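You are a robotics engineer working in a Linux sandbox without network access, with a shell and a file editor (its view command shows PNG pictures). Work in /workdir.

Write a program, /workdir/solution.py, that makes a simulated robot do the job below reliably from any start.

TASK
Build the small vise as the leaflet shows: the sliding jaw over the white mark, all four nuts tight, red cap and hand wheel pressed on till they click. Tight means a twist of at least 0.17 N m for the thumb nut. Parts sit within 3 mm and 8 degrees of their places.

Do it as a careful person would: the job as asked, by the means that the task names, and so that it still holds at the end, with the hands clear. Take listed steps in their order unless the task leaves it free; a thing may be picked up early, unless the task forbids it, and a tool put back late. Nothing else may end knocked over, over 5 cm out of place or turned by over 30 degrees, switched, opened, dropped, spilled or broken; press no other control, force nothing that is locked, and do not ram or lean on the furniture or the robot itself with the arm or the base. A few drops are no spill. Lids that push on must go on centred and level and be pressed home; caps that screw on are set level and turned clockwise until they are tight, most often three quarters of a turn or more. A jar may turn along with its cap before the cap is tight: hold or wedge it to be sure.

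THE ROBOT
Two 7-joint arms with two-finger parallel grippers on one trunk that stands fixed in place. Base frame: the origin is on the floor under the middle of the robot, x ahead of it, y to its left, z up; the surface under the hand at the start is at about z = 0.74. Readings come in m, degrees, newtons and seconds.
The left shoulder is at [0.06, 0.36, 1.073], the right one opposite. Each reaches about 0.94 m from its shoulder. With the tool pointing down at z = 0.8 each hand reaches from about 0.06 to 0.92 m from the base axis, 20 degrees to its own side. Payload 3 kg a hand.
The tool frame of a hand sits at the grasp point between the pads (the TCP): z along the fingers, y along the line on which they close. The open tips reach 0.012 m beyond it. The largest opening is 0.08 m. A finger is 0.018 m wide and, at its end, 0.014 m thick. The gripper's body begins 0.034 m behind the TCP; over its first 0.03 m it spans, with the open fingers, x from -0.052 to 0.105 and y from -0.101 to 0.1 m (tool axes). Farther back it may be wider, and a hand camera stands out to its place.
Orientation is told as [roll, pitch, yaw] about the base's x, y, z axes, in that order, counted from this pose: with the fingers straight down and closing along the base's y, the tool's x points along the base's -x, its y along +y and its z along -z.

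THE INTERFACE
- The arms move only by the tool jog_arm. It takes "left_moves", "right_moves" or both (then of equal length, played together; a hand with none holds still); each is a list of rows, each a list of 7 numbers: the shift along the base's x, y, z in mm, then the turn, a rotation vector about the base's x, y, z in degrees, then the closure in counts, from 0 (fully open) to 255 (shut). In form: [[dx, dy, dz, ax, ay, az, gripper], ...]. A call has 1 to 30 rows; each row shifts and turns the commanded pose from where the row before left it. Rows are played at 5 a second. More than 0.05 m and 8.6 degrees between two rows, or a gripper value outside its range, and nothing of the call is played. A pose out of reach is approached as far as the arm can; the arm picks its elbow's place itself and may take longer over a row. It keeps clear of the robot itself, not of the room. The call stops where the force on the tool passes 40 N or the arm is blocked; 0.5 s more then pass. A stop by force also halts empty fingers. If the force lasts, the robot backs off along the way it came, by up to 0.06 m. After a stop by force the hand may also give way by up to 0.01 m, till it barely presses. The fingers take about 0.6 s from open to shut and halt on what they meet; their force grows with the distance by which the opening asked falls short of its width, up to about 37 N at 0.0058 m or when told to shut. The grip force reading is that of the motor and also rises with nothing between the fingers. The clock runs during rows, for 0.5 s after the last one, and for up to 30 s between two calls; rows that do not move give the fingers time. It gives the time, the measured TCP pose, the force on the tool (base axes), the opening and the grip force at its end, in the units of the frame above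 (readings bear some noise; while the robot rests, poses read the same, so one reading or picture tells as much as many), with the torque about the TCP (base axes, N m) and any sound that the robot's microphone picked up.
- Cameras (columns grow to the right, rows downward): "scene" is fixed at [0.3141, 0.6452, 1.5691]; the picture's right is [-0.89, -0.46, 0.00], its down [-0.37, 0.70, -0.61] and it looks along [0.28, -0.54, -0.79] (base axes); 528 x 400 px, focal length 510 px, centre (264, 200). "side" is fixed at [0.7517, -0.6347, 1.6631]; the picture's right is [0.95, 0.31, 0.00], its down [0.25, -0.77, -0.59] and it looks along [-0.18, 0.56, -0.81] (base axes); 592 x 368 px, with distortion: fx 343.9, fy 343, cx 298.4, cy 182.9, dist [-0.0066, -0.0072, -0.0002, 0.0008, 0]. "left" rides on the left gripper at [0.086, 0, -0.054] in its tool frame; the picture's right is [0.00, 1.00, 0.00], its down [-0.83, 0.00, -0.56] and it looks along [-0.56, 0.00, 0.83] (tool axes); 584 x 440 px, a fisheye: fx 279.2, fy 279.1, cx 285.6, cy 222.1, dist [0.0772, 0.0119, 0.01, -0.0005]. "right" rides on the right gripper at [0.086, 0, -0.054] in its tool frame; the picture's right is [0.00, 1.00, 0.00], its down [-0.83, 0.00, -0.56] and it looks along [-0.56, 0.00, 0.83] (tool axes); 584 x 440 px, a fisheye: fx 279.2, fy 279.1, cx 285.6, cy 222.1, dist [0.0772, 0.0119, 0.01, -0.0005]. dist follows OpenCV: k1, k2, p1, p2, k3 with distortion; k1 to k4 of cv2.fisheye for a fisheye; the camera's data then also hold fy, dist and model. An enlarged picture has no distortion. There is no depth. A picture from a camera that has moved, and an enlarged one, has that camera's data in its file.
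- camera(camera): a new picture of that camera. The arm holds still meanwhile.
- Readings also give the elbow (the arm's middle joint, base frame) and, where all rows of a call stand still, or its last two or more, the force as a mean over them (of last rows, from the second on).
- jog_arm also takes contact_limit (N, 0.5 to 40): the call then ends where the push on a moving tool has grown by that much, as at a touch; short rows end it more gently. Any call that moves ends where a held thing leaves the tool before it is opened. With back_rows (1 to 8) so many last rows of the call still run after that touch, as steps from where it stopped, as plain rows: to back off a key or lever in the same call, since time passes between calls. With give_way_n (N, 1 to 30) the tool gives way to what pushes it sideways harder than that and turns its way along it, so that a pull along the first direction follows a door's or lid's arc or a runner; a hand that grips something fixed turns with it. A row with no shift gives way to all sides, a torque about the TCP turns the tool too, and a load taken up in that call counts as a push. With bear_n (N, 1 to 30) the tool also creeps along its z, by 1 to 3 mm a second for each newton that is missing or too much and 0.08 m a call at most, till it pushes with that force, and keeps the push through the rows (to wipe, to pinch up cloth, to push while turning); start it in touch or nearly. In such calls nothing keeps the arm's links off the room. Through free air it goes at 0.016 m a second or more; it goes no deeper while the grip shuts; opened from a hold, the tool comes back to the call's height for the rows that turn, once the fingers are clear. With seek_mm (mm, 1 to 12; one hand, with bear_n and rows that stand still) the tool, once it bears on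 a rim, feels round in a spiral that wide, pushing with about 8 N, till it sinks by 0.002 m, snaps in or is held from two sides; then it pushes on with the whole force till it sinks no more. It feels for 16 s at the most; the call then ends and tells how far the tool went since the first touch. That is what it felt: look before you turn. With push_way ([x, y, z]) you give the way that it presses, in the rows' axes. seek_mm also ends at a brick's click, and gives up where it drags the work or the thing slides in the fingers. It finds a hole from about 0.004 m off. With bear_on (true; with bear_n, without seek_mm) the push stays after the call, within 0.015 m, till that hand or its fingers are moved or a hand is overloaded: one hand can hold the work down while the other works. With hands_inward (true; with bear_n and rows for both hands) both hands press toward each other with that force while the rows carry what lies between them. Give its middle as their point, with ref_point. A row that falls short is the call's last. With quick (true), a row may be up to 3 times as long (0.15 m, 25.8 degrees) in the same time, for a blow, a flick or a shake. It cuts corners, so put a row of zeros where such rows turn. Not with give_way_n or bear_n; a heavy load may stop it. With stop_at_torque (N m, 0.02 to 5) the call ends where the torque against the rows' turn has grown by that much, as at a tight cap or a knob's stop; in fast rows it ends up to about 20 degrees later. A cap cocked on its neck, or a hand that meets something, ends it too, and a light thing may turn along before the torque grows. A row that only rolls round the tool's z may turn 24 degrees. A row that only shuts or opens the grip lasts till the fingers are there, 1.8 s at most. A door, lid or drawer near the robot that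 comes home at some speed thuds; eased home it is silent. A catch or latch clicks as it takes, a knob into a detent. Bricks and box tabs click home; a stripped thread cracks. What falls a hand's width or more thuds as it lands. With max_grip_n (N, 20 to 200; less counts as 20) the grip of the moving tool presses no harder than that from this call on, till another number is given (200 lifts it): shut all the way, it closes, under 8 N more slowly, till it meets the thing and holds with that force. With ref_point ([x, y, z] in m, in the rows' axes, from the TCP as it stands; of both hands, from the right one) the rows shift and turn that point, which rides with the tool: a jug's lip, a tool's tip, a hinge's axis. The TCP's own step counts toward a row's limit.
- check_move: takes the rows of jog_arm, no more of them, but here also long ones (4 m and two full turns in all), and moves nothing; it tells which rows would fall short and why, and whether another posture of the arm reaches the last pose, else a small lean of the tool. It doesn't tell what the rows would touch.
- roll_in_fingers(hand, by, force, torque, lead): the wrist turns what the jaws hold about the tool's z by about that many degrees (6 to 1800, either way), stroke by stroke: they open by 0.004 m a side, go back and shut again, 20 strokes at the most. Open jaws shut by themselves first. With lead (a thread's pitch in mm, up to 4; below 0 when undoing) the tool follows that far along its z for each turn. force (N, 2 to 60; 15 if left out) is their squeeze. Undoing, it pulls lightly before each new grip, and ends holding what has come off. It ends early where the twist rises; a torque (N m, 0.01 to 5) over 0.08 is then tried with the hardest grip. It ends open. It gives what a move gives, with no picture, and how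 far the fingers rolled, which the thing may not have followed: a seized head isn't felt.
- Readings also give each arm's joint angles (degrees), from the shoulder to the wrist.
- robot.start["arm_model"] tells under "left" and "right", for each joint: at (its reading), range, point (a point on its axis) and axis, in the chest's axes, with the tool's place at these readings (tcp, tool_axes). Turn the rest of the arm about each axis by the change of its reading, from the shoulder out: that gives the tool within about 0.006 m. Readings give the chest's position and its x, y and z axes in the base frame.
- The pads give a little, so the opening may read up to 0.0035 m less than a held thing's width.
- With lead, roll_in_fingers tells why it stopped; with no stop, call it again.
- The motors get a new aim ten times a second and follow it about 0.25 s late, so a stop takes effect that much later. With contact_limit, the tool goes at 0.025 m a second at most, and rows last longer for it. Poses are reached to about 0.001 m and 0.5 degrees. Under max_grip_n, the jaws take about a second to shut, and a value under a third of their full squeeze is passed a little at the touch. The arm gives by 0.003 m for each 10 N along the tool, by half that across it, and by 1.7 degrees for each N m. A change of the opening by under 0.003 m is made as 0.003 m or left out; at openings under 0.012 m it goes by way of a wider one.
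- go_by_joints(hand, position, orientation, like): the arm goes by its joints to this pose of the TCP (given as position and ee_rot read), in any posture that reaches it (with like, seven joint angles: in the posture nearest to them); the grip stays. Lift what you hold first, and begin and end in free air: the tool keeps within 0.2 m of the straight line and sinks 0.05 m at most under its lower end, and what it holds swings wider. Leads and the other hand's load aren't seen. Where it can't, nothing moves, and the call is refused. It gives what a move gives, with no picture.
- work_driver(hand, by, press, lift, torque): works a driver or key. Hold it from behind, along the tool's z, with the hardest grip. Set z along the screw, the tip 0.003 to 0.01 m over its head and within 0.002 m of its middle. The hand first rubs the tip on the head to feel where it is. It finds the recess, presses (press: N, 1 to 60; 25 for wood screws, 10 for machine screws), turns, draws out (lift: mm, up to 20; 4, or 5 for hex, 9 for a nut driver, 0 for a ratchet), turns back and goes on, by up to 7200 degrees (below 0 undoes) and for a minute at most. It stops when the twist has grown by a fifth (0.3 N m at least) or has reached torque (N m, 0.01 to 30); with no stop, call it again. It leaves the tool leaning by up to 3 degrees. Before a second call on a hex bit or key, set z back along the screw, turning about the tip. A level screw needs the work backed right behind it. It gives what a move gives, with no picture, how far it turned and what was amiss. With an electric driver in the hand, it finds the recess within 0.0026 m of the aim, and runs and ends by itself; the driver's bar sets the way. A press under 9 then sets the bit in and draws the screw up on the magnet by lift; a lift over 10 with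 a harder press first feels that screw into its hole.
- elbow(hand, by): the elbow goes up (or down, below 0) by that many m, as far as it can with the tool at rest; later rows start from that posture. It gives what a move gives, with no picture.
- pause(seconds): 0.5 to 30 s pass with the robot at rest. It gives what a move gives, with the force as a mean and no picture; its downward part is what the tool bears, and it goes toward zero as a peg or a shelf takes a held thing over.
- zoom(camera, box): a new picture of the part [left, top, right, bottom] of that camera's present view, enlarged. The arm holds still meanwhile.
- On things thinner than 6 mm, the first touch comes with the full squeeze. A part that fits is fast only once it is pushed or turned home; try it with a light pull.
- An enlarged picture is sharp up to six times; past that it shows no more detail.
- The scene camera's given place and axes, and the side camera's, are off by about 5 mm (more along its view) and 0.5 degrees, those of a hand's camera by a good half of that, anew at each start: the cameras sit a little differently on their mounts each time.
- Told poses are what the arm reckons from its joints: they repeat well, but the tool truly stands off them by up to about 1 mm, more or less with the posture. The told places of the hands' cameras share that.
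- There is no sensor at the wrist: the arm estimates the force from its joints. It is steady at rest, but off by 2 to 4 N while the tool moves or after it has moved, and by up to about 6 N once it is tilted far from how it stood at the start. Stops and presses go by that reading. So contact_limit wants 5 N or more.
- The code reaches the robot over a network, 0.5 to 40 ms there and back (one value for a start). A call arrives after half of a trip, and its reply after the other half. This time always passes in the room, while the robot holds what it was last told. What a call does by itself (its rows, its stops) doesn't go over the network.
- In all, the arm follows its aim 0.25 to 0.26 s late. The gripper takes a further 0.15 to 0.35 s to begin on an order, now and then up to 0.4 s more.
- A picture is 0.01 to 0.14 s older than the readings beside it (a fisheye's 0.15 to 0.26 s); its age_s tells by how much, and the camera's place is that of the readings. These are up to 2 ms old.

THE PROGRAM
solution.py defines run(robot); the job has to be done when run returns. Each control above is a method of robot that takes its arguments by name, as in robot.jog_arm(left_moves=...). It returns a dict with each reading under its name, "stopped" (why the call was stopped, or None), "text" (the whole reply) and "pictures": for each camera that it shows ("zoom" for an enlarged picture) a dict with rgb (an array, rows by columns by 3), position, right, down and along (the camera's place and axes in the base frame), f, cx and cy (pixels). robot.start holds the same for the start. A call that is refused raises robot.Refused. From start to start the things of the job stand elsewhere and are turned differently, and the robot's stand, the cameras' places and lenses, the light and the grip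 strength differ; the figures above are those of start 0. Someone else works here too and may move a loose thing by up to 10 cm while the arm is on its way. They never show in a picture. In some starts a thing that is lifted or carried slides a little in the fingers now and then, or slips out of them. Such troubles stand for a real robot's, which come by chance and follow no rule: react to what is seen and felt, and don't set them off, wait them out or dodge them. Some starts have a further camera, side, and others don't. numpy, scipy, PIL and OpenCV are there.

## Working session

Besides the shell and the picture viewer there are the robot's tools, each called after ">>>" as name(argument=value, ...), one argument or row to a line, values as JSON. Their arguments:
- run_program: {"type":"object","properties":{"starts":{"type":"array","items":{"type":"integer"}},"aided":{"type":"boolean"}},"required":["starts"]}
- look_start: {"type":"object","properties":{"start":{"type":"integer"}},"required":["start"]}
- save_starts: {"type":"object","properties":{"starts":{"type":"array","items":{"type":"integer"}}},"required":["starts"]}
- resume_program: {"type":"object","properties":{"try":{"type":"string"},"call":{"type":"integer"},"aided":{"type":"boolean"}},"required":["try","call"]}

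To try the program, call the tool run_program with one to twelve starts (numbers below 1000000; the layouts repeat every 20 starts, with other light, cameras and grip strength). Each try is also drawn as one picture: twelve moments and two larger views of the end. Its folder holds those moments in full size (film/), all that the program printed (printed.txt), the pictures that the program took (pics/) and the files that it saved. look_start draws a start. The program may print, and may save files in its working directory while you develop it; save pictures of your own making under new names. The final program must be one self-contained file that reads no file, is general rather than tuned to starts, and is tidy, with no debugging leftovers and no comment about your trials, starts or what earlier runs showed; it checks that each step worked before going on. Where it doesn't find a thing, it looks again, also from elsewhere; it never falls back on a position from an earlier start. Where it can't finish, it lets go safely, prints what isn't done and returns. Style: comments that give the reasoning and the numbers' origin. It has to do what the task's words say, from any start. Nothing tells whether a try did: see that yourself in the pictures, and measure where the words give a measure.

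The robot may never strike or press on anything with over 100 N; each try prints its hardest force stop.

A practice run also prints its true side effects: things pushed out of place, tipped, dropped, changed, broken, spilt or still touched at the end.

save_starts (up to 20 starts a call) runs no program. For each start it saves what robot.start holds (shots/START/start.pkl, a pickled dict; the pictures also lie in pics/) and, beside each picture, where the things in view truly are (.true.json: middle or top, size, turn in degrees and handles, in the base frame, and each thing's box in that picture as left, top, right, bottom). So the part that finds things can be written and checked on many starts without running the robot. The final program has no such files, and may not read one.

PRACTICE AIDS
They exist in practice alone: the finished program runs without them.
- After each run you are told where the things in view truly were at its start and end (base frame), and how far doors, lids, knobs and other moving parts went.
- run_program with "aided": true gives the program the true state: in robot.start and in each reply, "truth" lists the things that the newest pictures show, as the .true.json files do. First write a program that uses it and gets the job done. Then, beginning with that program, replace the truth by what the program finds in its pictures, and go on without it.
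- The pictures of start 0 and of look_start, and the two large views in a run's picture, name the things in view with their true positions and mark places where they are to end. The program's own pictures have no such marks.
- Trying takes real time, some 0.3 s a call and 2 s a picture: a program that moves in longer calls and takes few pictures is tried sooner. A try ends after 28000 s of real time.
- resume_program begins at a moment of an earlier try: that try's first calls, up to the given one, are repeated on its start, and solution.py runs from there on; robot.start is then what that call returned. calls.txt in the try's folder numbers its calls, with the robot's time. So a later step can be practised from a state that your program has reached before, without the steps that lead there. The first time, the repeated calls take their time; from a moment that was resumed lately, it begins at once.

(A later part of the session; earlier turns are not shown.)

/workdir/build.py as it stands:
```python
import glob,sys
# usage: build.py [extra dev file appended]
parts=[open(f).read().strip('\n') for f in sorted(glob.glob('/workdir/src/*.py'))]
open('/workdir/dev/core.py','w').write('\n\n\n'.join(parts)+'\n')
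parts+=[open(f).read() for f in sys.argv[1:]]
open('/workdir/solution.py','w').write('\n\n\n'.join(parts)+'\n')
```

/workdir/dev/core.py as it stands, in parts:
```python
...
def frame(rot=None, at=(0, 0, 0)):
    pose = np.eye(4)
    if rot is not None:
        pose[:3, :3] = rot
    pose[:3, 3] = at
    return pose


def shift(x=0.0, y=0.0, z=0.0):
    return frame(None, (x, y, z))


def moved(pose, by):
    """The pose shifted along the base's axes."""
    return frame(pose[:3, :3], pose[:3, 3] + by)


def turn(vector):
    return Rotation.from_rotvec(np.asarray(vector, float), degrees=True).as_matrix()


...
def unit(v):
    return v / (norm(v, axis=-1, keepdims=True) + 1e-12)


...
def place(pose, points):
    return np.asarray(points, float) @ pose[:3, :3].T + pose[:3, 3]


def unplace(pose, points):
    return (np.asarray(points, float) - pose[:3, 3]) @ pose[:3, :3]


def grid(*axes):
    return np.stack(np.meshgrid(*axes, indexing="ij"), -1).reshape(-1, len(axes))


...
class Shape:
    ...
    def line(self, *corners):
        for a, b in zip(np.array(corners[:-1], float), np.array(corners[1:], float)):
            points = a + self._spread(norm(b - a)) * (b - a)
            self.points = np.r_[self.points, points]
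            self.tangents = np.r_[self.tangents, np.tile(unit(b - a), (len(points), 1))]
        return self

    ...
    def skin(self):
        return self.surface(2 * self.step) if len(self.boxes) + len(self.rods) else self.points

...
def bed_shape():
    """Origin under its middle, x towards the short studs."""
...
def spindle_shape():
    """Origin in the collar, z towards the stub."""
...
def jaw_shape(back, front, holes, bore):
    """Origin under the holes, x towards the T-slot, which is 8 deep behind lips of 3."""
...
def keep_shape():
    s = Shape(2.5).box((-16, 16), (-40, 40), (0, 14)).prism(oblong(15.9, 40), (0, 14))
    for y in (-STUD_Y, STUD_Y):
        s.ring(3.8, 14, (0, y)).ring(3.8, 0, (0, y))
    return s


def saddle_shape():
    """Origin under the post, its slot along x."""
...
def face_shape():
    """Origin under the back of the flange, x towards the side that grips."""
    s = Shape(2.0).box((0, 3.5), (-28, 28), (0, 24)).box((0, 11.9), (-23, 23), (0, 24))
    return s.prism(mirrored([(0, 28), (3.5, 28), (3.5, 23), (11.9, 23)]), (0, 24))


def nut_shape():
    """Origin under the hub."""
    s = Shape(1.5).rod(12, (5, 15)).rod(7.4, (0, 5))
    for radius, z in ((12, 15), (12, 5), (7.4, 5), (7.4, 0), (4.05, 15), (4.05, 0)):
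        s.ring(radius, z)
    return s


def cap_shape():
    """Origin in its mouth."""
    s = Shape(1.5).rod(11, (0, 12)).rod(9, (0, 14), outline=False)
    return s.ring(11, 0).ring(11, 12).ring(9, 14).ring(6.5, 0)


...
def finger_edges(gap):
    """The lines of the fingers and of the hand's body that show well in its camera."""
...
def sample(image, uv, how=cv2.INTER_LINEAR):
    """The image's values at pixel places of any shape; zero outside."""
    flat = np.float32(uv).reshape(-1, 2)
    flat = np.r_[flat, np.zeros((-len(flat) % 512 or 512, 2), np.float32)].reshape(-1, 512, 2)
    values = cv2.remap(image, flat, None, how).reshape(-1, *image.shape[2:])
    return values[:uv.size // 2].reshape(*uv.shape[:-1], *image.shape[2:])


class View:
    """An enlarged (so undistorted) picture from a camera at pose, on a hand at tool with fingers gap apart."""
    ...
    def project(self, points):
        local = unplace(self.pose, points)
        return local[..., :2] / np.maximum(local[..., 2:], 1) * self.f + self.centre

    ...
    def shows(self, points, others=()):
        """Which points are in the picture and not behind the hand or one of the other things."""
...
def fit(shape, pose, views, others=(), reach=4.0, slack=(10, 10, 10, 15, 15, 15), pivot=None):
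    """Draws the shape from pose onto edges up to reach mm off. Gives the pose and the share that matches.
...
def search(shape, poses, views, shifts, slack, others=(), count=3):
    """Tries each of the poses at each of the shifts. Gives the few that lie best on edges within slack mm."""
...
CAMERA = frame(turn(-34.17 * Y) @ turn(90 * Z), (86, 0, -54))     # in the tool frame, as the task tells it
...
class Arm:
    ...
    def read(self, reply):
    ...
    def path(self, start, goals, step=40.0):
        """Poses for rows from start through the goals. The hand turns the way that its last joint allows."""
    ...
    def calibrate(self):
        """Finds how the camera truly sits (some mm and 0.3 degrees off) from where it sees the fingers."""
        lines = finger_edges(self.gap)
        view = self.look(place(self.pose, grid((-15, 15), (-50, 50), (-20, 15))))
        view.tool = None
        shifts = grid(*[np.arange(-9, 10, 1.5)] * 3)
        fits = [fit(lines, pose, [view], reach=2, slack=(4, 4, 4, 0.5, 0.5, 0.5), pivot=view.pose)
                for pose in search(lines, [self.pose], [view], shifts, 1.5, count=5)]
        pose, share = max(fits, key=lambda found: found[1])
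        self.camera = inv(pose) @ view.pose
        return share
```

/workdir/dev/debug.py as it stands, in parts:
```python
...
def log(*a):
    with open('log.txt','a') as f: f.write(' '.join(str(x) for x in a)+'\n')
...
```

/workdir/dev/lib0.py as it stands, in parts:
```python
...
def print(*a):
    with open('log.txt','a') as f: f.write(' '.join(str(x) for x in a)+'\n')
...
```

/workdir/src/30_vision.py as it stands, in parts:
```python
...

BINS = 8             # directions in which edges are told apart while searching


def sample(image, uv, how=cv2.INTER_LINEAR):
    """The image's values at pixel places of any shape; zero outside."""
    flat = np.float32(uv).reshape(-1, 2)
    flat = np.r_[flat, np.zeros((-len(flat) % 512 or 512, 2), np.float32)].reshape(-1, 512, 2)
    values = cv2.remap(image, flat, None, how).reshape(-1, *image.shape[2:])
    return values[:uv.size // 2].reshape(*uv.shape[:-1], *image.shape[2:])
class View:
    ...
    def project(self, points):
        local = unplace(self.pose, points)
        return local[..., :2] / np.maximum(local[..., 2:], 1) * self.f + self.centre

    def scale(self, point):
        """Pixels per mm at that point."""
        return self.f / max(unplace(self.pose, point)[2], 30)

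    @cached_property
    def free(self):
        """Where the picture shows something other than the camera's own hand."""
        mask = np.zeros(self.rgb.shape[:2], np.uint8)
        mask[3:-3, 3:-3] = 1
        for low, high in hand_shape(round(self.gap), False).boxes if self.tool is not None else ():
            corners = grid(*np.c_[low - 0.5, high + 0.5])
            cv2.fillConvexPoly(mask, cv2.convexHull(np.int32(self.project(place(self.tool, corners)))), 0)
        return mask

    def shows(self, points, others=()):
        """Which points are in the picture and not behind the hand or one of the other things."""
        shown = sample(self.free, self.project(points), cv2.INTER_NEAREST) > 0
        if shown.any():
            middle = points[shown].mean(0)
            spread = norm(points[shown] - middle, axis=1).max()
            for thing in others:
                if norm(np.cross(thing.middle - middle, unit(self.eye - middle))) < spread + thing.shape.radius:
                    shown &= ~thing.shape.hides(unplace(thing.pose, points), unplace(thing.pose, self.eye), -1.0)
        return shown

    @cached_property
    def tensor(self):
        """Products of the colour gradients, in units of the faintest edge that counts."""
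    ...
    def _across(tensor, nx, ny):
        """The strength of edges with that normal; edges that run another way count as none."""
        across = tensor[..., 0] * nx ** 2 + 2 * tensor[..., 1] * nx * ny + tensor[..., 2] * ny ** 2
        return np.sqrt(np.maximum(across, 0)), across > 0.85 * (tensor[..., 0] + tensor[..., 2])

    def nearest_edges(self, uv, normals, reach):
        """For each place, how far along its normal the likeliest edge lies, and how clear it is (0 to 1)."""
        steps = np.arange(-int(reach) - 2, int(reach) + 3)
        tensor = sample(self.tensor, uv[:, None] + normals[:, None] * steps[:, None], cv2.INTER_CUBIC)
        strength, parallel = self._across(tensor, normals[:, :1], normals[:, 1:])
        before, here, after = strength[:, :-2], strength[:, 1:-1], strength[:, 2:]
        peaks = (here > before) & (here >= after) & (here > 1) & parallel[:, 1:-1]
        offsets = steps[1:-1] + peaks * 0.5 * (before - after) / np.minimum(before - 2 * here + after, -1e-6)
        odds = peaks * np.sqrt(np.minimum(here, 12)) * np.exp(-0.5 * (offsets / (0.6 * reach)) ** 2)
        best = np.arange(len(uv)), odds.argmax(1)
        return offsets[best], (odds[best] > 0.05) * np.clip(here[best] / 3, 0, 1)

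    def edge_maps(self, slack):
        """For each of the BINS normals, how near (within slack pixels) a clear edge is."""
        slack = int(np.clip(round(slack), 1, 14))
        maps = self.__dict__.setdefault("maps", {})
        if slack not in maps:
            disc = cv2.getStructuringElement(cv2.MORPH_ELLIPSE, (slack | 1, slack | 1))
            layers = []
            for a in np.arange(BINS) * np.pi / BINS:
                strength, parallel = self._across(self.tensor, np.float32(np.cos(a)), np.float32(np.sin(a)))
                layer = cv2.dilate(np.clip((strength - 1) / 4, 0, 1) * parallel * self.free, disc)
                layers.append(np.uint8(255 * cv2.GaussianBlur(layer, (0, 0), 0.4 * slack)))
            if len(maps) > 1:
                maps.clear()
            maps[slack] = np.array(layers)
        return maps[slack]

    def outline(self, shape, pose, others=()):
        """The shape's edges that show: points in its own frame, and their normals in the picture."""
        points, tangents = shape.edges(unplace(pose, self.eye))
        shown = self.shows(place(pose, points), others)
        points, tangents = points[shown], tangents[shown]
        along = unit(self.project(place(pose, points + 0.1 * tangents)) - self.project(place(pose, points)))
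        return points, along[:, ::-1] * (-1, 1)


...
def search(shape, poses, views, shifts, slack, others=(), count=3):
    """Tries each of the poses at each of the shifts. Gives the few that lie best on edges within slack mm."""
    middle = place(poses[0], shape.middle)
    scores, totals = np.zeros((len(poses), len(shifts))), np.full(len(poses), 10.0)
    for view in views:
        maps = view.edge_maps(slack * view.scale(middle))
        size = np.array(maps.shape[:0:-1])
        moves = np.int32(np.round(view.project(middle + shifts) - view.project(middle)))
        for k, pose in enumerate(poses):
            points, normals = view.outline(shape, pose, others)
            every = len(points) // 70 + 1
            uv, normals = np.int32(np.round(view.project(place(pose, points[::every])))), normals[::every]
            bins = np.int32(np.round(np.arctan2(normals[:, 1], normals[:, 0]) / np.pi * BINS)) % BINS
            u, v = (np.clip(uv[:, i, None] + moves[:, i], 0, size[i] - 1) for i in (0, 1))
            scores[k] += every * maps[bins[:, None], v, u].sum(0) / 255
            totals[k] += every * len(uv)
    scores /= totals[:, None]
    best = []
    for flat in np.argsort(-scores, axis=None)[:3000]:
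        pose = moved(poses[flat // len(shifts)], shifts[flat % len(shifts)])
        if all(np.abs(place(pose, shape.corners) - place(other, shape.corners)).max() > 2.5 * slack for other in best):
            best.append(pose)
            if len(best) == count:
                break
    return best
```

View /workdir/pics/m.png

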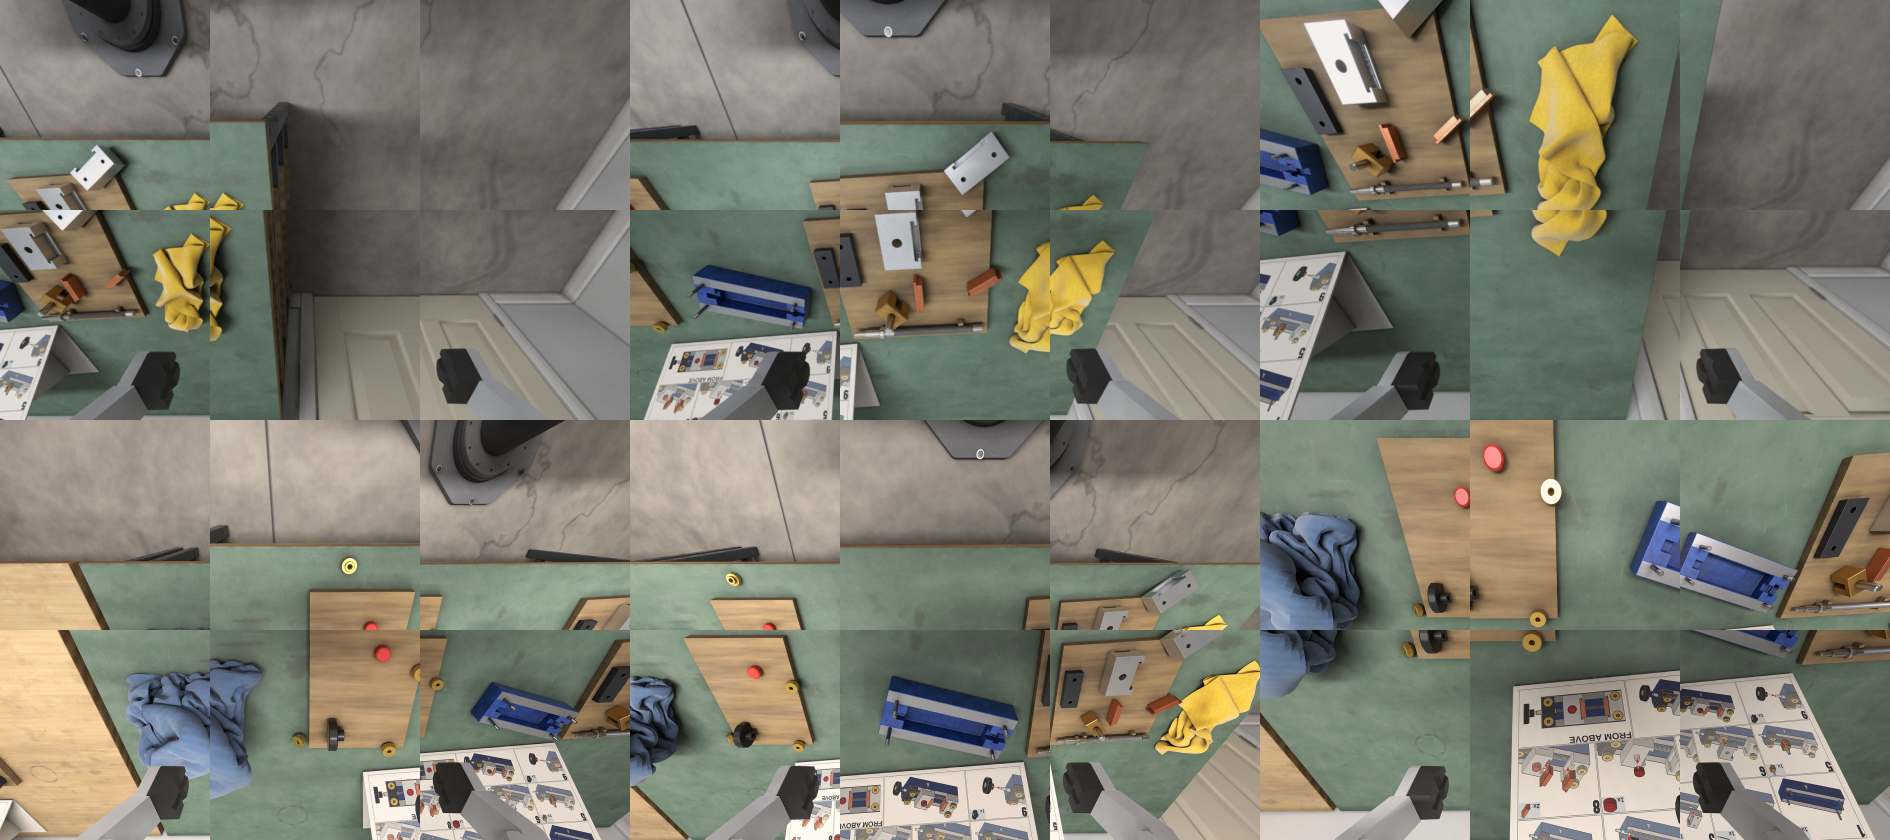

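```bash
cd /workdir; python - <<'E'
p='src/40_arm.py'; s=open(p).read()
old=s[s.index("        shifts = grid(*[np.arange(-9, 10, 1.5)] * 3)"):s.index("        pose, share = max(fits, key")]
new='''        guesses = [moved(self.pose, by) for by in grid(*[np.arange(-12, 13, 3.0)] * 3)]
        fits = [fit(lines, pose, [view], reach=2, slack=(4, 4, 4, 0.5, 0.5, 0.5), pivot=view.pose)
                for pose in search(lines, guesses, [view], grid(*[(-1, 0, 1)] * 3), 1.2, count=5)]
'''
s=s.replace(old,new).replace("        self.camera = inv(pose) @ view.pose\n","        self.camera = inv(pose) @ view.pose\n        self.grey = view.rgb[-90:-20, 100:-100].mean((0, 1))       # the hand's body serves as a grey card\n")
open(p,'w').write(s)
E
python build.py dev/debug.py dev/e6.py
cat > dev/data.py <<'E'
import pickle,sys,os
sys.path.insert(0,'/workdir/dev')
from core import *
exec(open('/workdir/dev/debug.py').read())
def folder(s): return f'/workdir/runs/{16 if s<10 else 17:03d}_start{s}'
AB={'blue vise bed':'bed','vise spindle':'spindle','bronze saddle':'saddle','fixed jaw':'fixed jaw','sliding jaw':'sliding jaw','spindle keep':'keep','copper jaw face':'face','thumb nut':'nut','retaining cap':'cap','hand wheel':'wheel','fittings board':'fittings board','jaw board':'jaw board','vise leaflet':'leaflet','blue work t-shirt':'shirt','yellow polishing cloth':'cloth'}
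def load(s,ks=(0,1,2)):
    d=pickle.load(open(folder(s)+'/survey.pkl','rb')); cams={}
    for side,c in zip(('left','right'),d['cal']):
        view=View(dict(rgb=c['rgb'],f=c['f'],cx=c['centre'][0]+.5,cy=c['centre'][1]+.5),CAMERA,None,c['gap'],None); lines=finger_edges(c['gap'])
        if c['share']<.6:
            fits=[fit(lines,p,[view],reach=2,slack=(4,4,4,.5,.5,.5),pivot=view.pose) for p in search(lines,[shift(*a) for a in grid(*[np.arange(-9,10,3.)]*3)],[view],grid(*[(-1,0,1)]*3),1.2,count=5)]
            c['camera']=inv(max(fits,key=lambda f:f[1])[0])@CAMERA
        cams[side]=c['camera'],c['rgb'][-90:-20,100:-100].mean((0,1))
    views=[]
    for v in d['views']:
        if v['k'] in ks:
            w=View(v,v['tool']@cams[v['side']][0],v['tool'],v['gap'],cams[v['side']][1]); w.key=(v['side'],v['k']); views.append(w)
    truth=[]
    for t in d['truth'].values():
        c=1000*np.array(t['centre'])
        if t['name'] in AB and not any(AB[t['name']]==u['kind'] and norm(u['c']-c)<5 for u in truth): truth.append(dict(t,kind=AB[t['name']],c=c))
    return views,truth,d['start']
def true_pose(t):
    k=t['kind']; c=t['c']; R=turn(t['yaw']*Z)
    if k=='spindle':
        h=turn((t['yaw']+90)*Z)@X; return frame(np.c_[np.cross(Z,h),Z,h],c)@shift(z=57.7)
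    if t['tilt']>2: return None
    off={'bed':(0,0,39.5),'fixed jaw':(5,0,15),'sliding jaw':(3,0,15),'keep':(0,0,7),'saddle':(0,0,33),'face':(6,0,12),'nut':(0,0,7.5),'cap':(0,0,7),'fittings board':(0,0,8),'jaw board':(0,0,14.5)}.get(k)
    if off is None: return None
    return frame(R@turn(180*Z*(k=='sliding jaw')),c)@shift(*-np.array(off))
E
cat > dev/c2.py <<'E'
from data import *
SH={'bed':bed_shape(),'fixed jaw':jaw_shape(-16,26,(-26,26),3.6),'keep':keep_shape(),'saddle':saddle_shape(),'face':face_shape(),'nut':nut_shape(),'cap':cap_shape(),'spindle':spindle_shape()}
S={}; rng=np.random.default_rng(0)
for s in range(20):
    views,truth,_=load(s); bed=[t for t in truth if t['kind']=='bed'][0]
    for t in truth:
        k=t['kind']; P=true_pose(t)
        if k in SH and P is not None: pts=place(P,SH[k].middle+(SH[k].skin[rng.integers(len(SH[k].skin),size=60)]-SH[k].middle)*.8)
        elif k in('wheel',): pts=t['c']+rng.uniform(-8,8,(60,3))+(0,0,8)
        elif k in('shirt','cloth'): pts=t['c']+rng.uniform(-20,20,(60,3))
        elif k=='fittings board':
            pts=t['c']+rng.uniform(-1,1,(120,3))*(70,50,0)+(0,0,8); pts=pts[[all(norm((p-u['c'])[:2])>45 for u in truth if u is not t) for p in pts]]
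        else: continue
        todo=[(k,pts)]
        if k=='bed':
            pts=bed['c']*(1,1,0)+rng.uniform(-1,1,(200,3))*(150,150,0)+(0,0,740); todo.append(('table',pts[[all(norm((p-u['c'])[:2])>(170 if 'board' in u['kind'] else 130 if u is bed else 60) for u in truth) and p[0]>bed['c'][0]-100 and p[0]<bed['c'][0]+60 for p in pts]]))
        for k,pts in todo:
          if len(pts):
            for v in views:
                ok=v.shows(pts)
                if ok.any(): S.setdefault(k,[]).append((sample(cv2.GaussianBlur(v.rgb,(0,0),1),v.project(pts[ok]))+4.)/(v.grey+4))
S={k:np.log(np.vstack(v)) for k,v in S.items()}; pickle.dump(S,open('/workdir/pics/colours.pkl','wb'))
rows=[]
for k,L in S.items():
    a,b,l=L[:,0]-L[:,1],L[:,2]-L[:,1],L[:,1]; print(k,len(L),np.percentile(a,[10,50,90]),np.percentile(b,[10,50,90]),np.percentile(l,[10,50,90]))
    H=np.histogram2d(-b,a,bins=(240,240),range=((-1.2,1.8),(-1.2,1.8)))[0]; im=np.uint8(255*np.clip(H/np.percentile(H[H>0],90),0,1)**.5); im=cv2.cvtColor(cv2.resize(im,(360,360)),cv2.COLOR_GRAY2BGR)
    for g in np.arange(-1,1.6,.5):
        p=int((g+1.2)*120); cv2.line(im,(p,0),(p,360),(0,90 if g else 200,0)); cv2.line(im,(0,p),(360,p),(0,90 if g else 200,0))
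    cv2.putText(im,k,(5,15),0,.6,(0,0,255),2); rows.append(im)
rows+=[0*rows[0]]*(-len(rows)%5); cv2.imwrite('/workdir/pics/m.png',np.vstack([np.hstack(rows[i:i+5]) for i in range(0,len(rows),5)]))
E
cd dev; python c2.py
```

```text
Traceback (most recent call last):
  File "/workdir/dev/c2.py", line 7, in <module>
    k=t['kind']; P=true_pose(t)
                   ~~~~~~~~~^^^
  File "/workdir/dev/data.py", line 25, in true_pose
    k=t['kind']; c=t['c']; R=turn(t['yaw']*Z)
                                  ~^^^^^^^
KeyError: 'yaw'
```

View /workdir/pics/m.png

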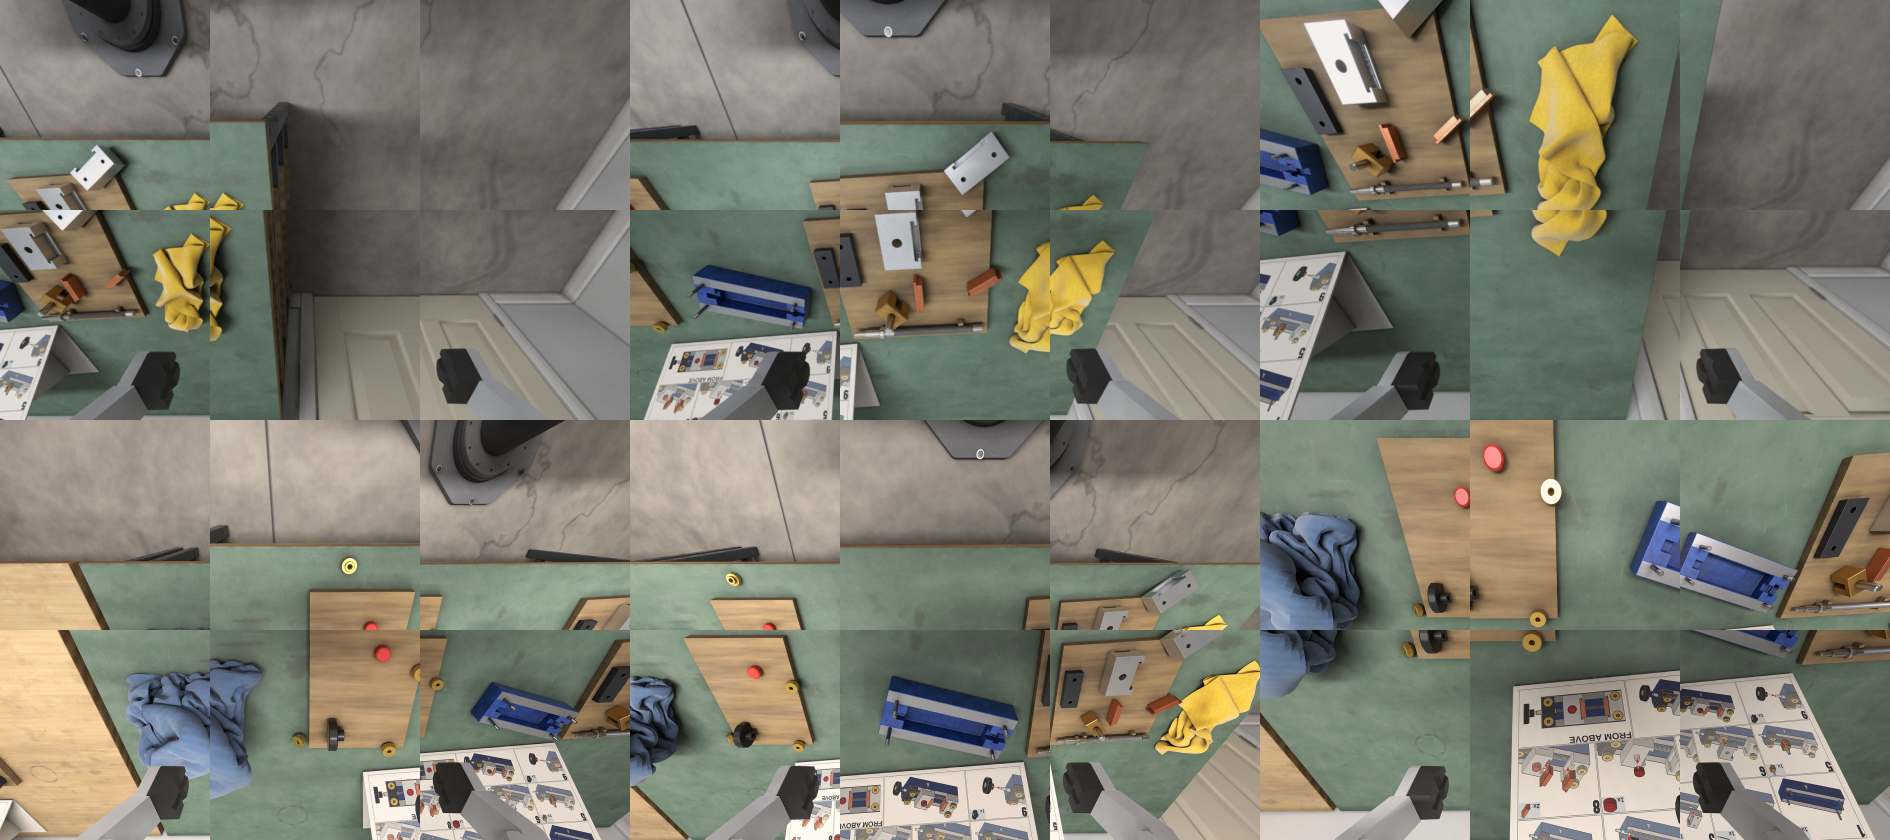

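```bash
cd /workdir/dev; sed -i "s/    k=t\['kind'\]; c=t\['c'\]; R=turn/    if 'yaw' not in t: return None\n    k=t['kind']; c=t['c']; R=turn/" data.py; python c2.py && python -c "
import cv2; print(cv2.imread('/workdir/pics/m.png').shape)"
```

```text
bed 7478 [-0.57 -0.26 -0.03] [0.02 0.5  0.79] [-1.52 -0.62  0.14]
table 689 [-0.2  -0.18 -0.16] [-0.13 -0.12 -0.1 ] [-0.33 -0.08  0.12]
spindle 6083 [-0.03  0.01  0.14] [-0.24 -0.04  0.02] [-0.84 -0.41  0.13]
fixed jaw 4533 [-0.06 -0.03  0.05] [-0.13  0.01  0.04] [-0.55 -0.08  0.54]
keep 5435 [-0.06 -0.03  0.03] [-0.07  0.05  0.07] [-1.61 -0.79 -0.23]
face 11092 [0.29 0.49 0.63] [-0.57 -0.38 -0.27] [-1.17 -0.69 -0.04]
nut 13741 [0.04 0.16 0.32] [-0.97 -0.67 -0.36] [-0.77 -0.15  0.38]
cap 5203 [0.52 1.01 1.13] [-0.27 -0.07 -0.02] [-1.35 -0.74 -0.25]
wheel 4899 [-0.04 -0.01  0.11] [-0.18  0.02  0.05] [-1.93 -1.22 -0.52]
fittings board 5915 [0.13 0.14 0.16] [-0.3  -0.27 -0.24] [-0.31 -0.08  0.1 ]
shirt 3711 [-0.25 -0.22 -0.16] [0.17 0.24 0.27] [-1.13 -0.45 -0.13]
cloth 4896 [0.14 0.18 0.2 ] [-1.01 -0.89 -0.55] [-0.12  0.14  0.37]
saddle 5159 [0.14 0.26 0.38] [-0.82 -0.58 -0.32] [-1.01 -0.5   0.06]
(1080, 1800, 3)
```

View /workdir/pics/m.png

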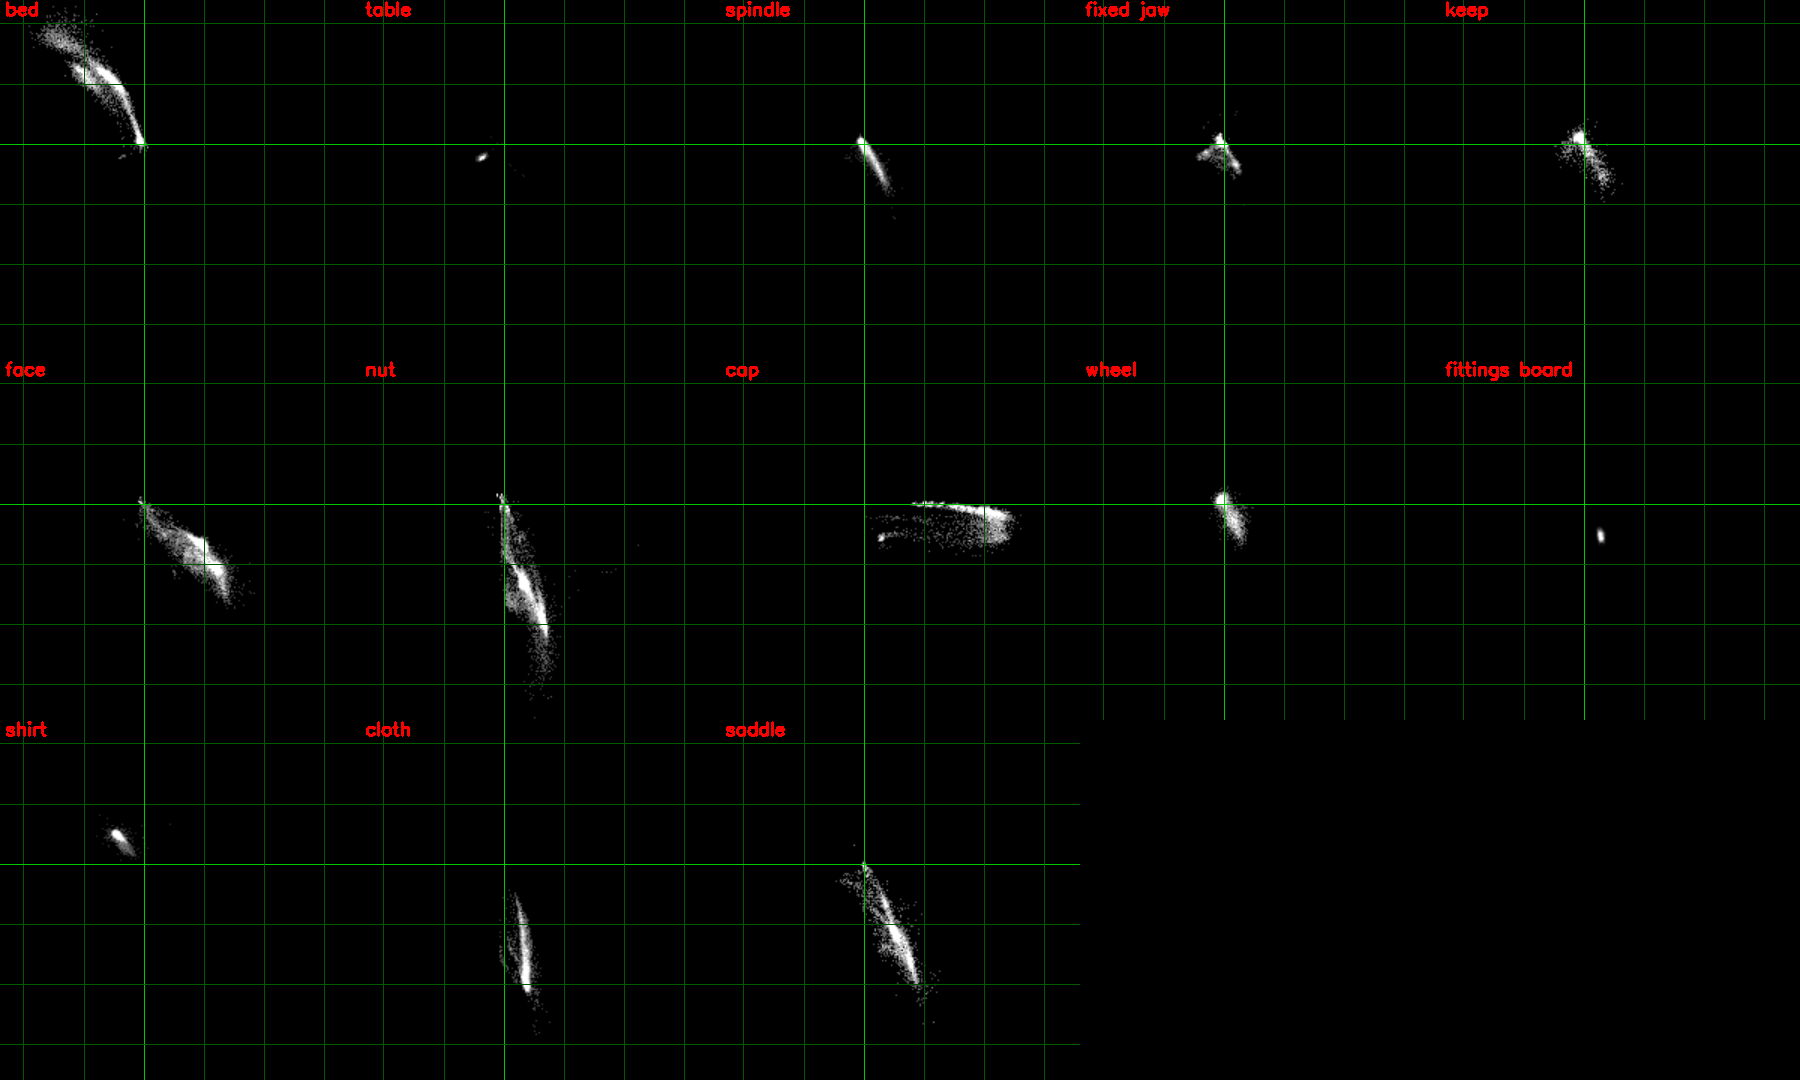

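```bash
cd /workdir; python - <<'E'
p='src/30_vision.py'; s=open(p).read()
s=s.replace('''BINS = 8             # directions in which edges are told apart while searching
''','''BINS = 8             # directions in which edges are told apart while searching

# The materials' hues as log(red / green), log(blue / green), measured against the hand's own grey.
HUES = {"table": [(-0.18, -0.12)], "wood": [(0.14, -0.27), (0.17, -0.35)], "grey": [(-0.02, 0.02)],
        "blue": [(-0.22, 0.48), (-0.5, 0.7)], "denim": [(-0.22, 0.22)], "red": [(0.55, 0.0), (1.0, -0.1)],
        "brass": [(0.02, -0.5), (0.2, -0.58), (0.35, -0.75)], "copper": [(0.33, -0.23), (0.48, -0.4), (0.62, -0.62)]}
MATERIALS = [None, *HUES]
''')
s=s.replace('''    @cached_property
    def tensor(self):
''','''    @cached_property
    def labels(self):
        """The number of the material whose hue is nearest, for each pixel that is not on the hand."""
        light = np.log((cv2.GaussianBlur(np.float32(self.rgb), (0, 0), 1.2) + 4) / np.float32(self.grey + 4))
        cells = np.int32(np.clip((light[..., ::2] - light[..., 1:2]) * 50 + 64.5, 0, 127))
        hues = np.array([(*hue, k) for k, name in enumerate(HUES, 1) for hue in HUES[name]])
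        nearest = norm(grid(*[(np.arange(128) - 64) / 50] * 2)[:, None] - hues[:, :2], axis=2).argmin(1)
        return np.uint8(hues[nearest, 2]).reshape(128, 128)[cells[..., 0], cells[..., 1]] * self.free

    def materials(self, points):
        """The material that shows at each point; 0 where the picture doesn't hold it."""
        return sample(self.labels, self.project(points), cv2.INTER_NEAREST)

    @lru_cache(maxsize=6)
    def tensor(self):
''')
s=s.replace("sample(self.tensor, ","sample(self.tensor(), ")
old=s[s.index("    def edge_maps(self, slack):"):s.index("    def outline(self")]
s=s.replace(old,'''    @lru_cache(maxsize=8)
    def edge_maps(self, slack):
        """For each of the BINS normals, how near (within slack pixels) a clear edge is."""
        disc = cv2.getStructuringElement(cv2.MORPH_ELLIPSE, (slack | 1, slack | 1))
        layers = []
        for a in np.arange(BINS) * np.pi / BINS:
            strength, parallel = self._across(self.tensor(), np.float32(np.cos(a)), np.float32(np.sin(a)))
            layer = cv2.dilate(np.clip((strength - 1) / 4, 0, 1) * parallel * self.free, disc)
            layers.append(np.uint8(255 * cv2.GaussianBlur(layer, (0, 0), 0.4 * slack)))
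        return np.array(layers)

''').replace("maps = view.edge_maps(slack * view.scale(middle))","maps = view.edge_maps(int(np.clip(round(slack * view.scale(middle)), 1, 14)))")
open(p,'w').write(s)
E
python build.py dev/debug.py dev/e6.py
cat > dev/c3.py <<'E'
from data import *
pal=np.array([(0,0,0),(60,110,60),(60,110,160),(200,200,200),(255,0,0),(200,130,90),(0,0,255),(0,255,255),(0,120,255)],float)
ims=[]
for s in map(int,sys.argv[1:]):
    views,truth,_=load(s); xs,ys=np.arange(1000,200,-2.5),np.arange(650,-800,-2.5); row=[]
    for z in (745,765):
        P=grid(xs,ys,[z]); L=np.array([v.materials(P) for v in views]); n=(L>0).sum(0)
        row.append((pal[L].sum(0)/np.maximum(n,1)[:,None]).reshape(len(xs),len(ys),3))
    g=(L==1).any(0).reshape(len(xs),len(ys)); row.append(np.dstack([g*200]*3))
    ims.append(np.hstack(row))
cv2.imwrite('/workdir/pics/m.png',np.vstack(ims))
E
cd dev; python c3.py 7 13 17 18
```

```text
[ WARN:0@4.700] global loadsave.cpp:1063 imwrite_ Unsupported depth image for selected encoder is fallbacked to CV_8U.
```

View /workdir/pics/m.png

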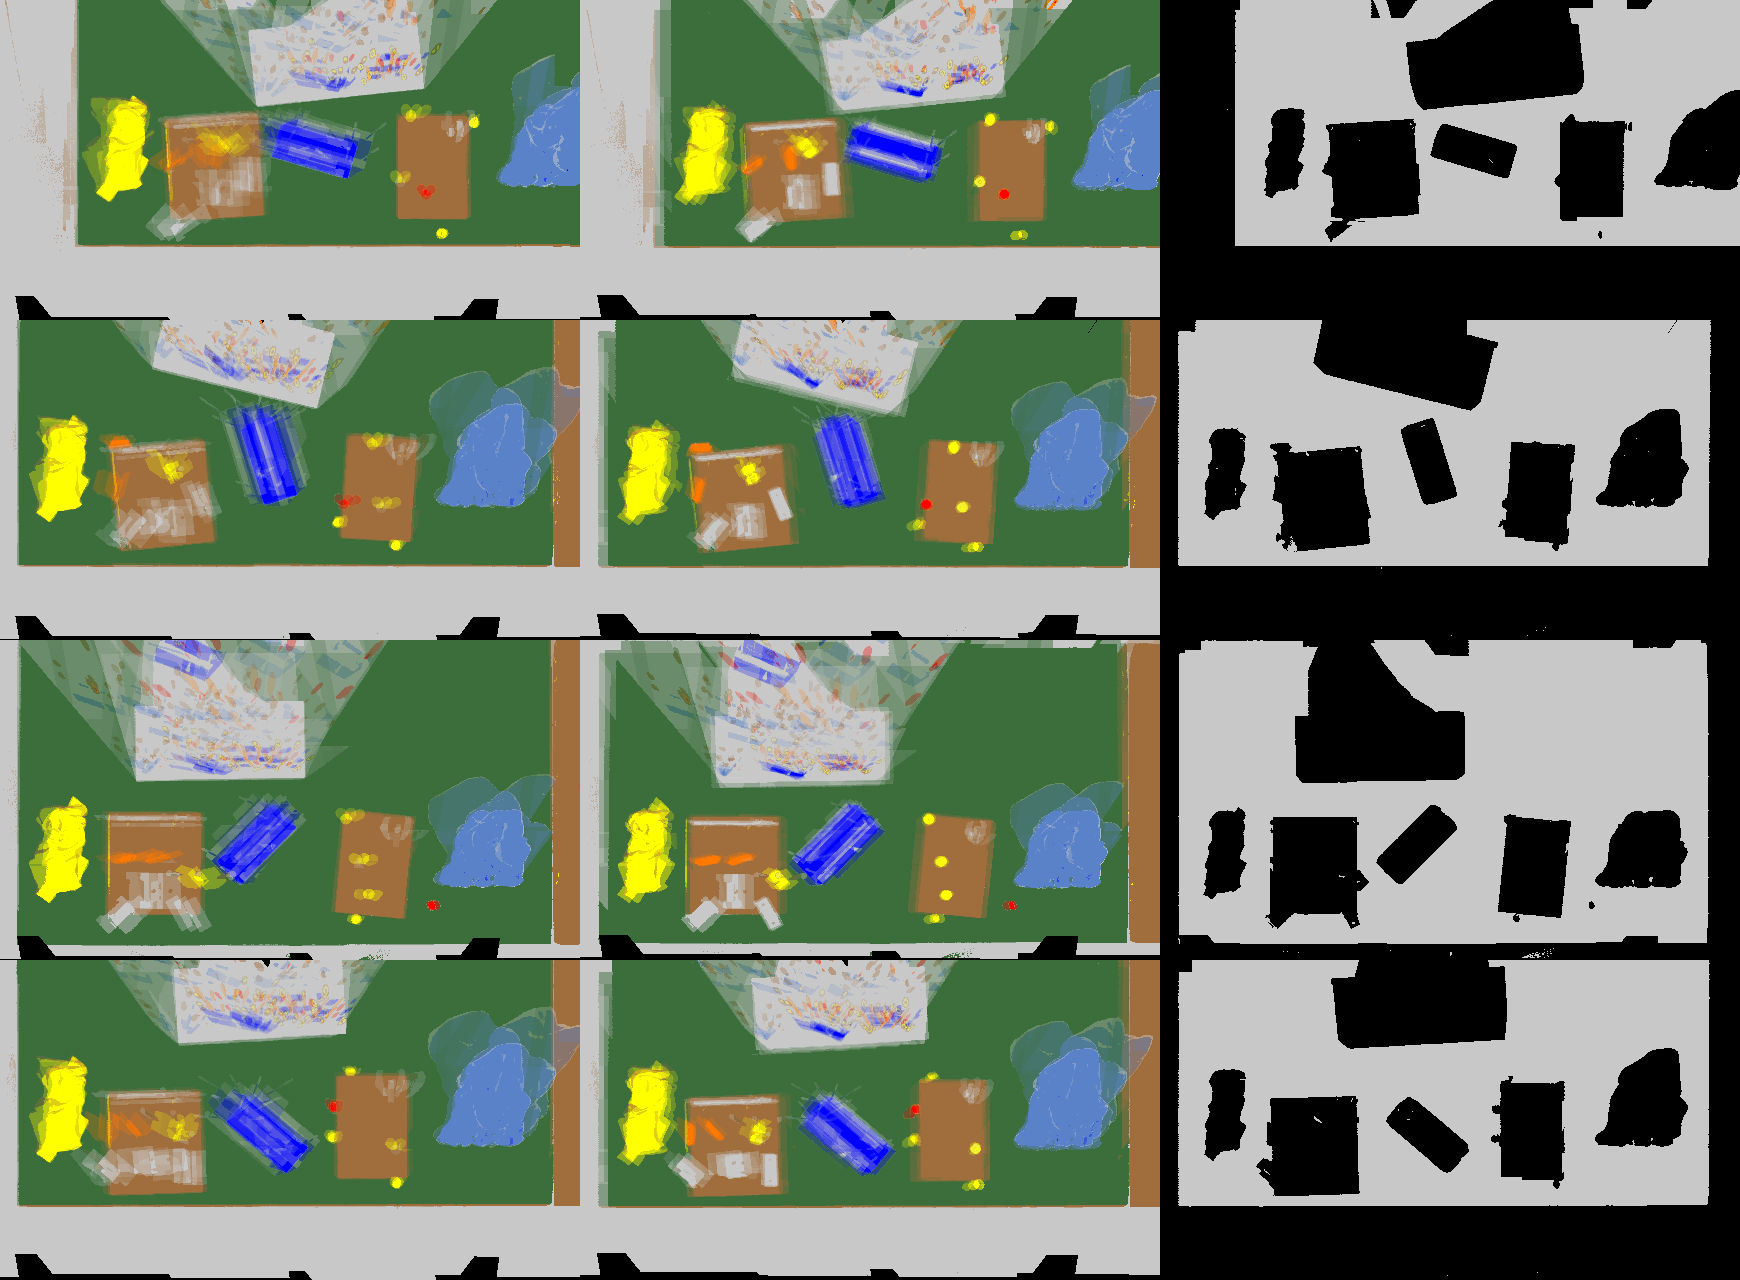

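```bash
cd /workdir/dev; cat > c4.py <<'E'
from data import *
ims=[]
for s in (1,2,13,16):
    views,truth,_=load(s); t=[t for t in truth if t['kind']=='spindle'][0]; P=true_pose(t)
    G=grid([0],np.arange(-30,30,.125),np.arange(-175,60,.125))[:,[1,0,2]]; pts=place(P,G)
    v=max(views,key=lambda v:(v.shows(pts[::997]).mean()>.93)*v.scale(P[:3,3])*unit(v.eye-t['c'])[2]**2)
    im=sample(v.rgb,v.project(pts),cv2.INTER_CUBIC).reshape(480,-1,3)[40:-40,:,::-1].copy(); print(s,unplace(P,v.eye))
    for z in range(-170,60,10): cv2.line(im,((z+175)*8,0),((z+175)*8,20),(0,0,255)); cv2.putText(im,str(z),((z+175)*8-15,35),0,.5,(0,0,255))
    ims.append(im)
cv2.imwrite('/workdir/pics/m.png',np.vstack(ims))
E
python c4.py; ls ../runs/011_start11/*.jpg ../runs/012_start11/*.jpg | head -20
```

```text
1 [-68.82 342.78 -76.25]
2 [-355.18  364.65   81.11]
13 [-298.81  382.65 -350.69]
16 [-395.78  367.77  -49.79]
../runs/011_start11/d01_spindle_pick.jpg
../runs/011_start11/d02_spindle_align.jpg
../runs/011_start11/d03_spindle_align.jpg
../runs/011_start11/d04_spindle_align.jpg
../runs/011_start11/d05_spindle_done.jpg
../runs/011_start11/d06_fixed_pick.jpg
../runs/011_start11/d07_fixed_align.jpg
../runs/011_start11/d08_fixed_align.jpg
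../runs/011_start11/d09_fixed_align.jpg
../runs/011_start11/d10_fixed_done.jpg
../runs/011_start11/d11_keep_pick.jpg
../runs/011_start11/d12_keep_align.jpg
../runs/011_start11/d13_keep_align.jpg
../runs/011_start11/d14_keep_align.jpg
../runs/011_start11/d15_keep_done.jpgls: cannot access '../runs/012_start11/*.jpg': No such file or directory
```

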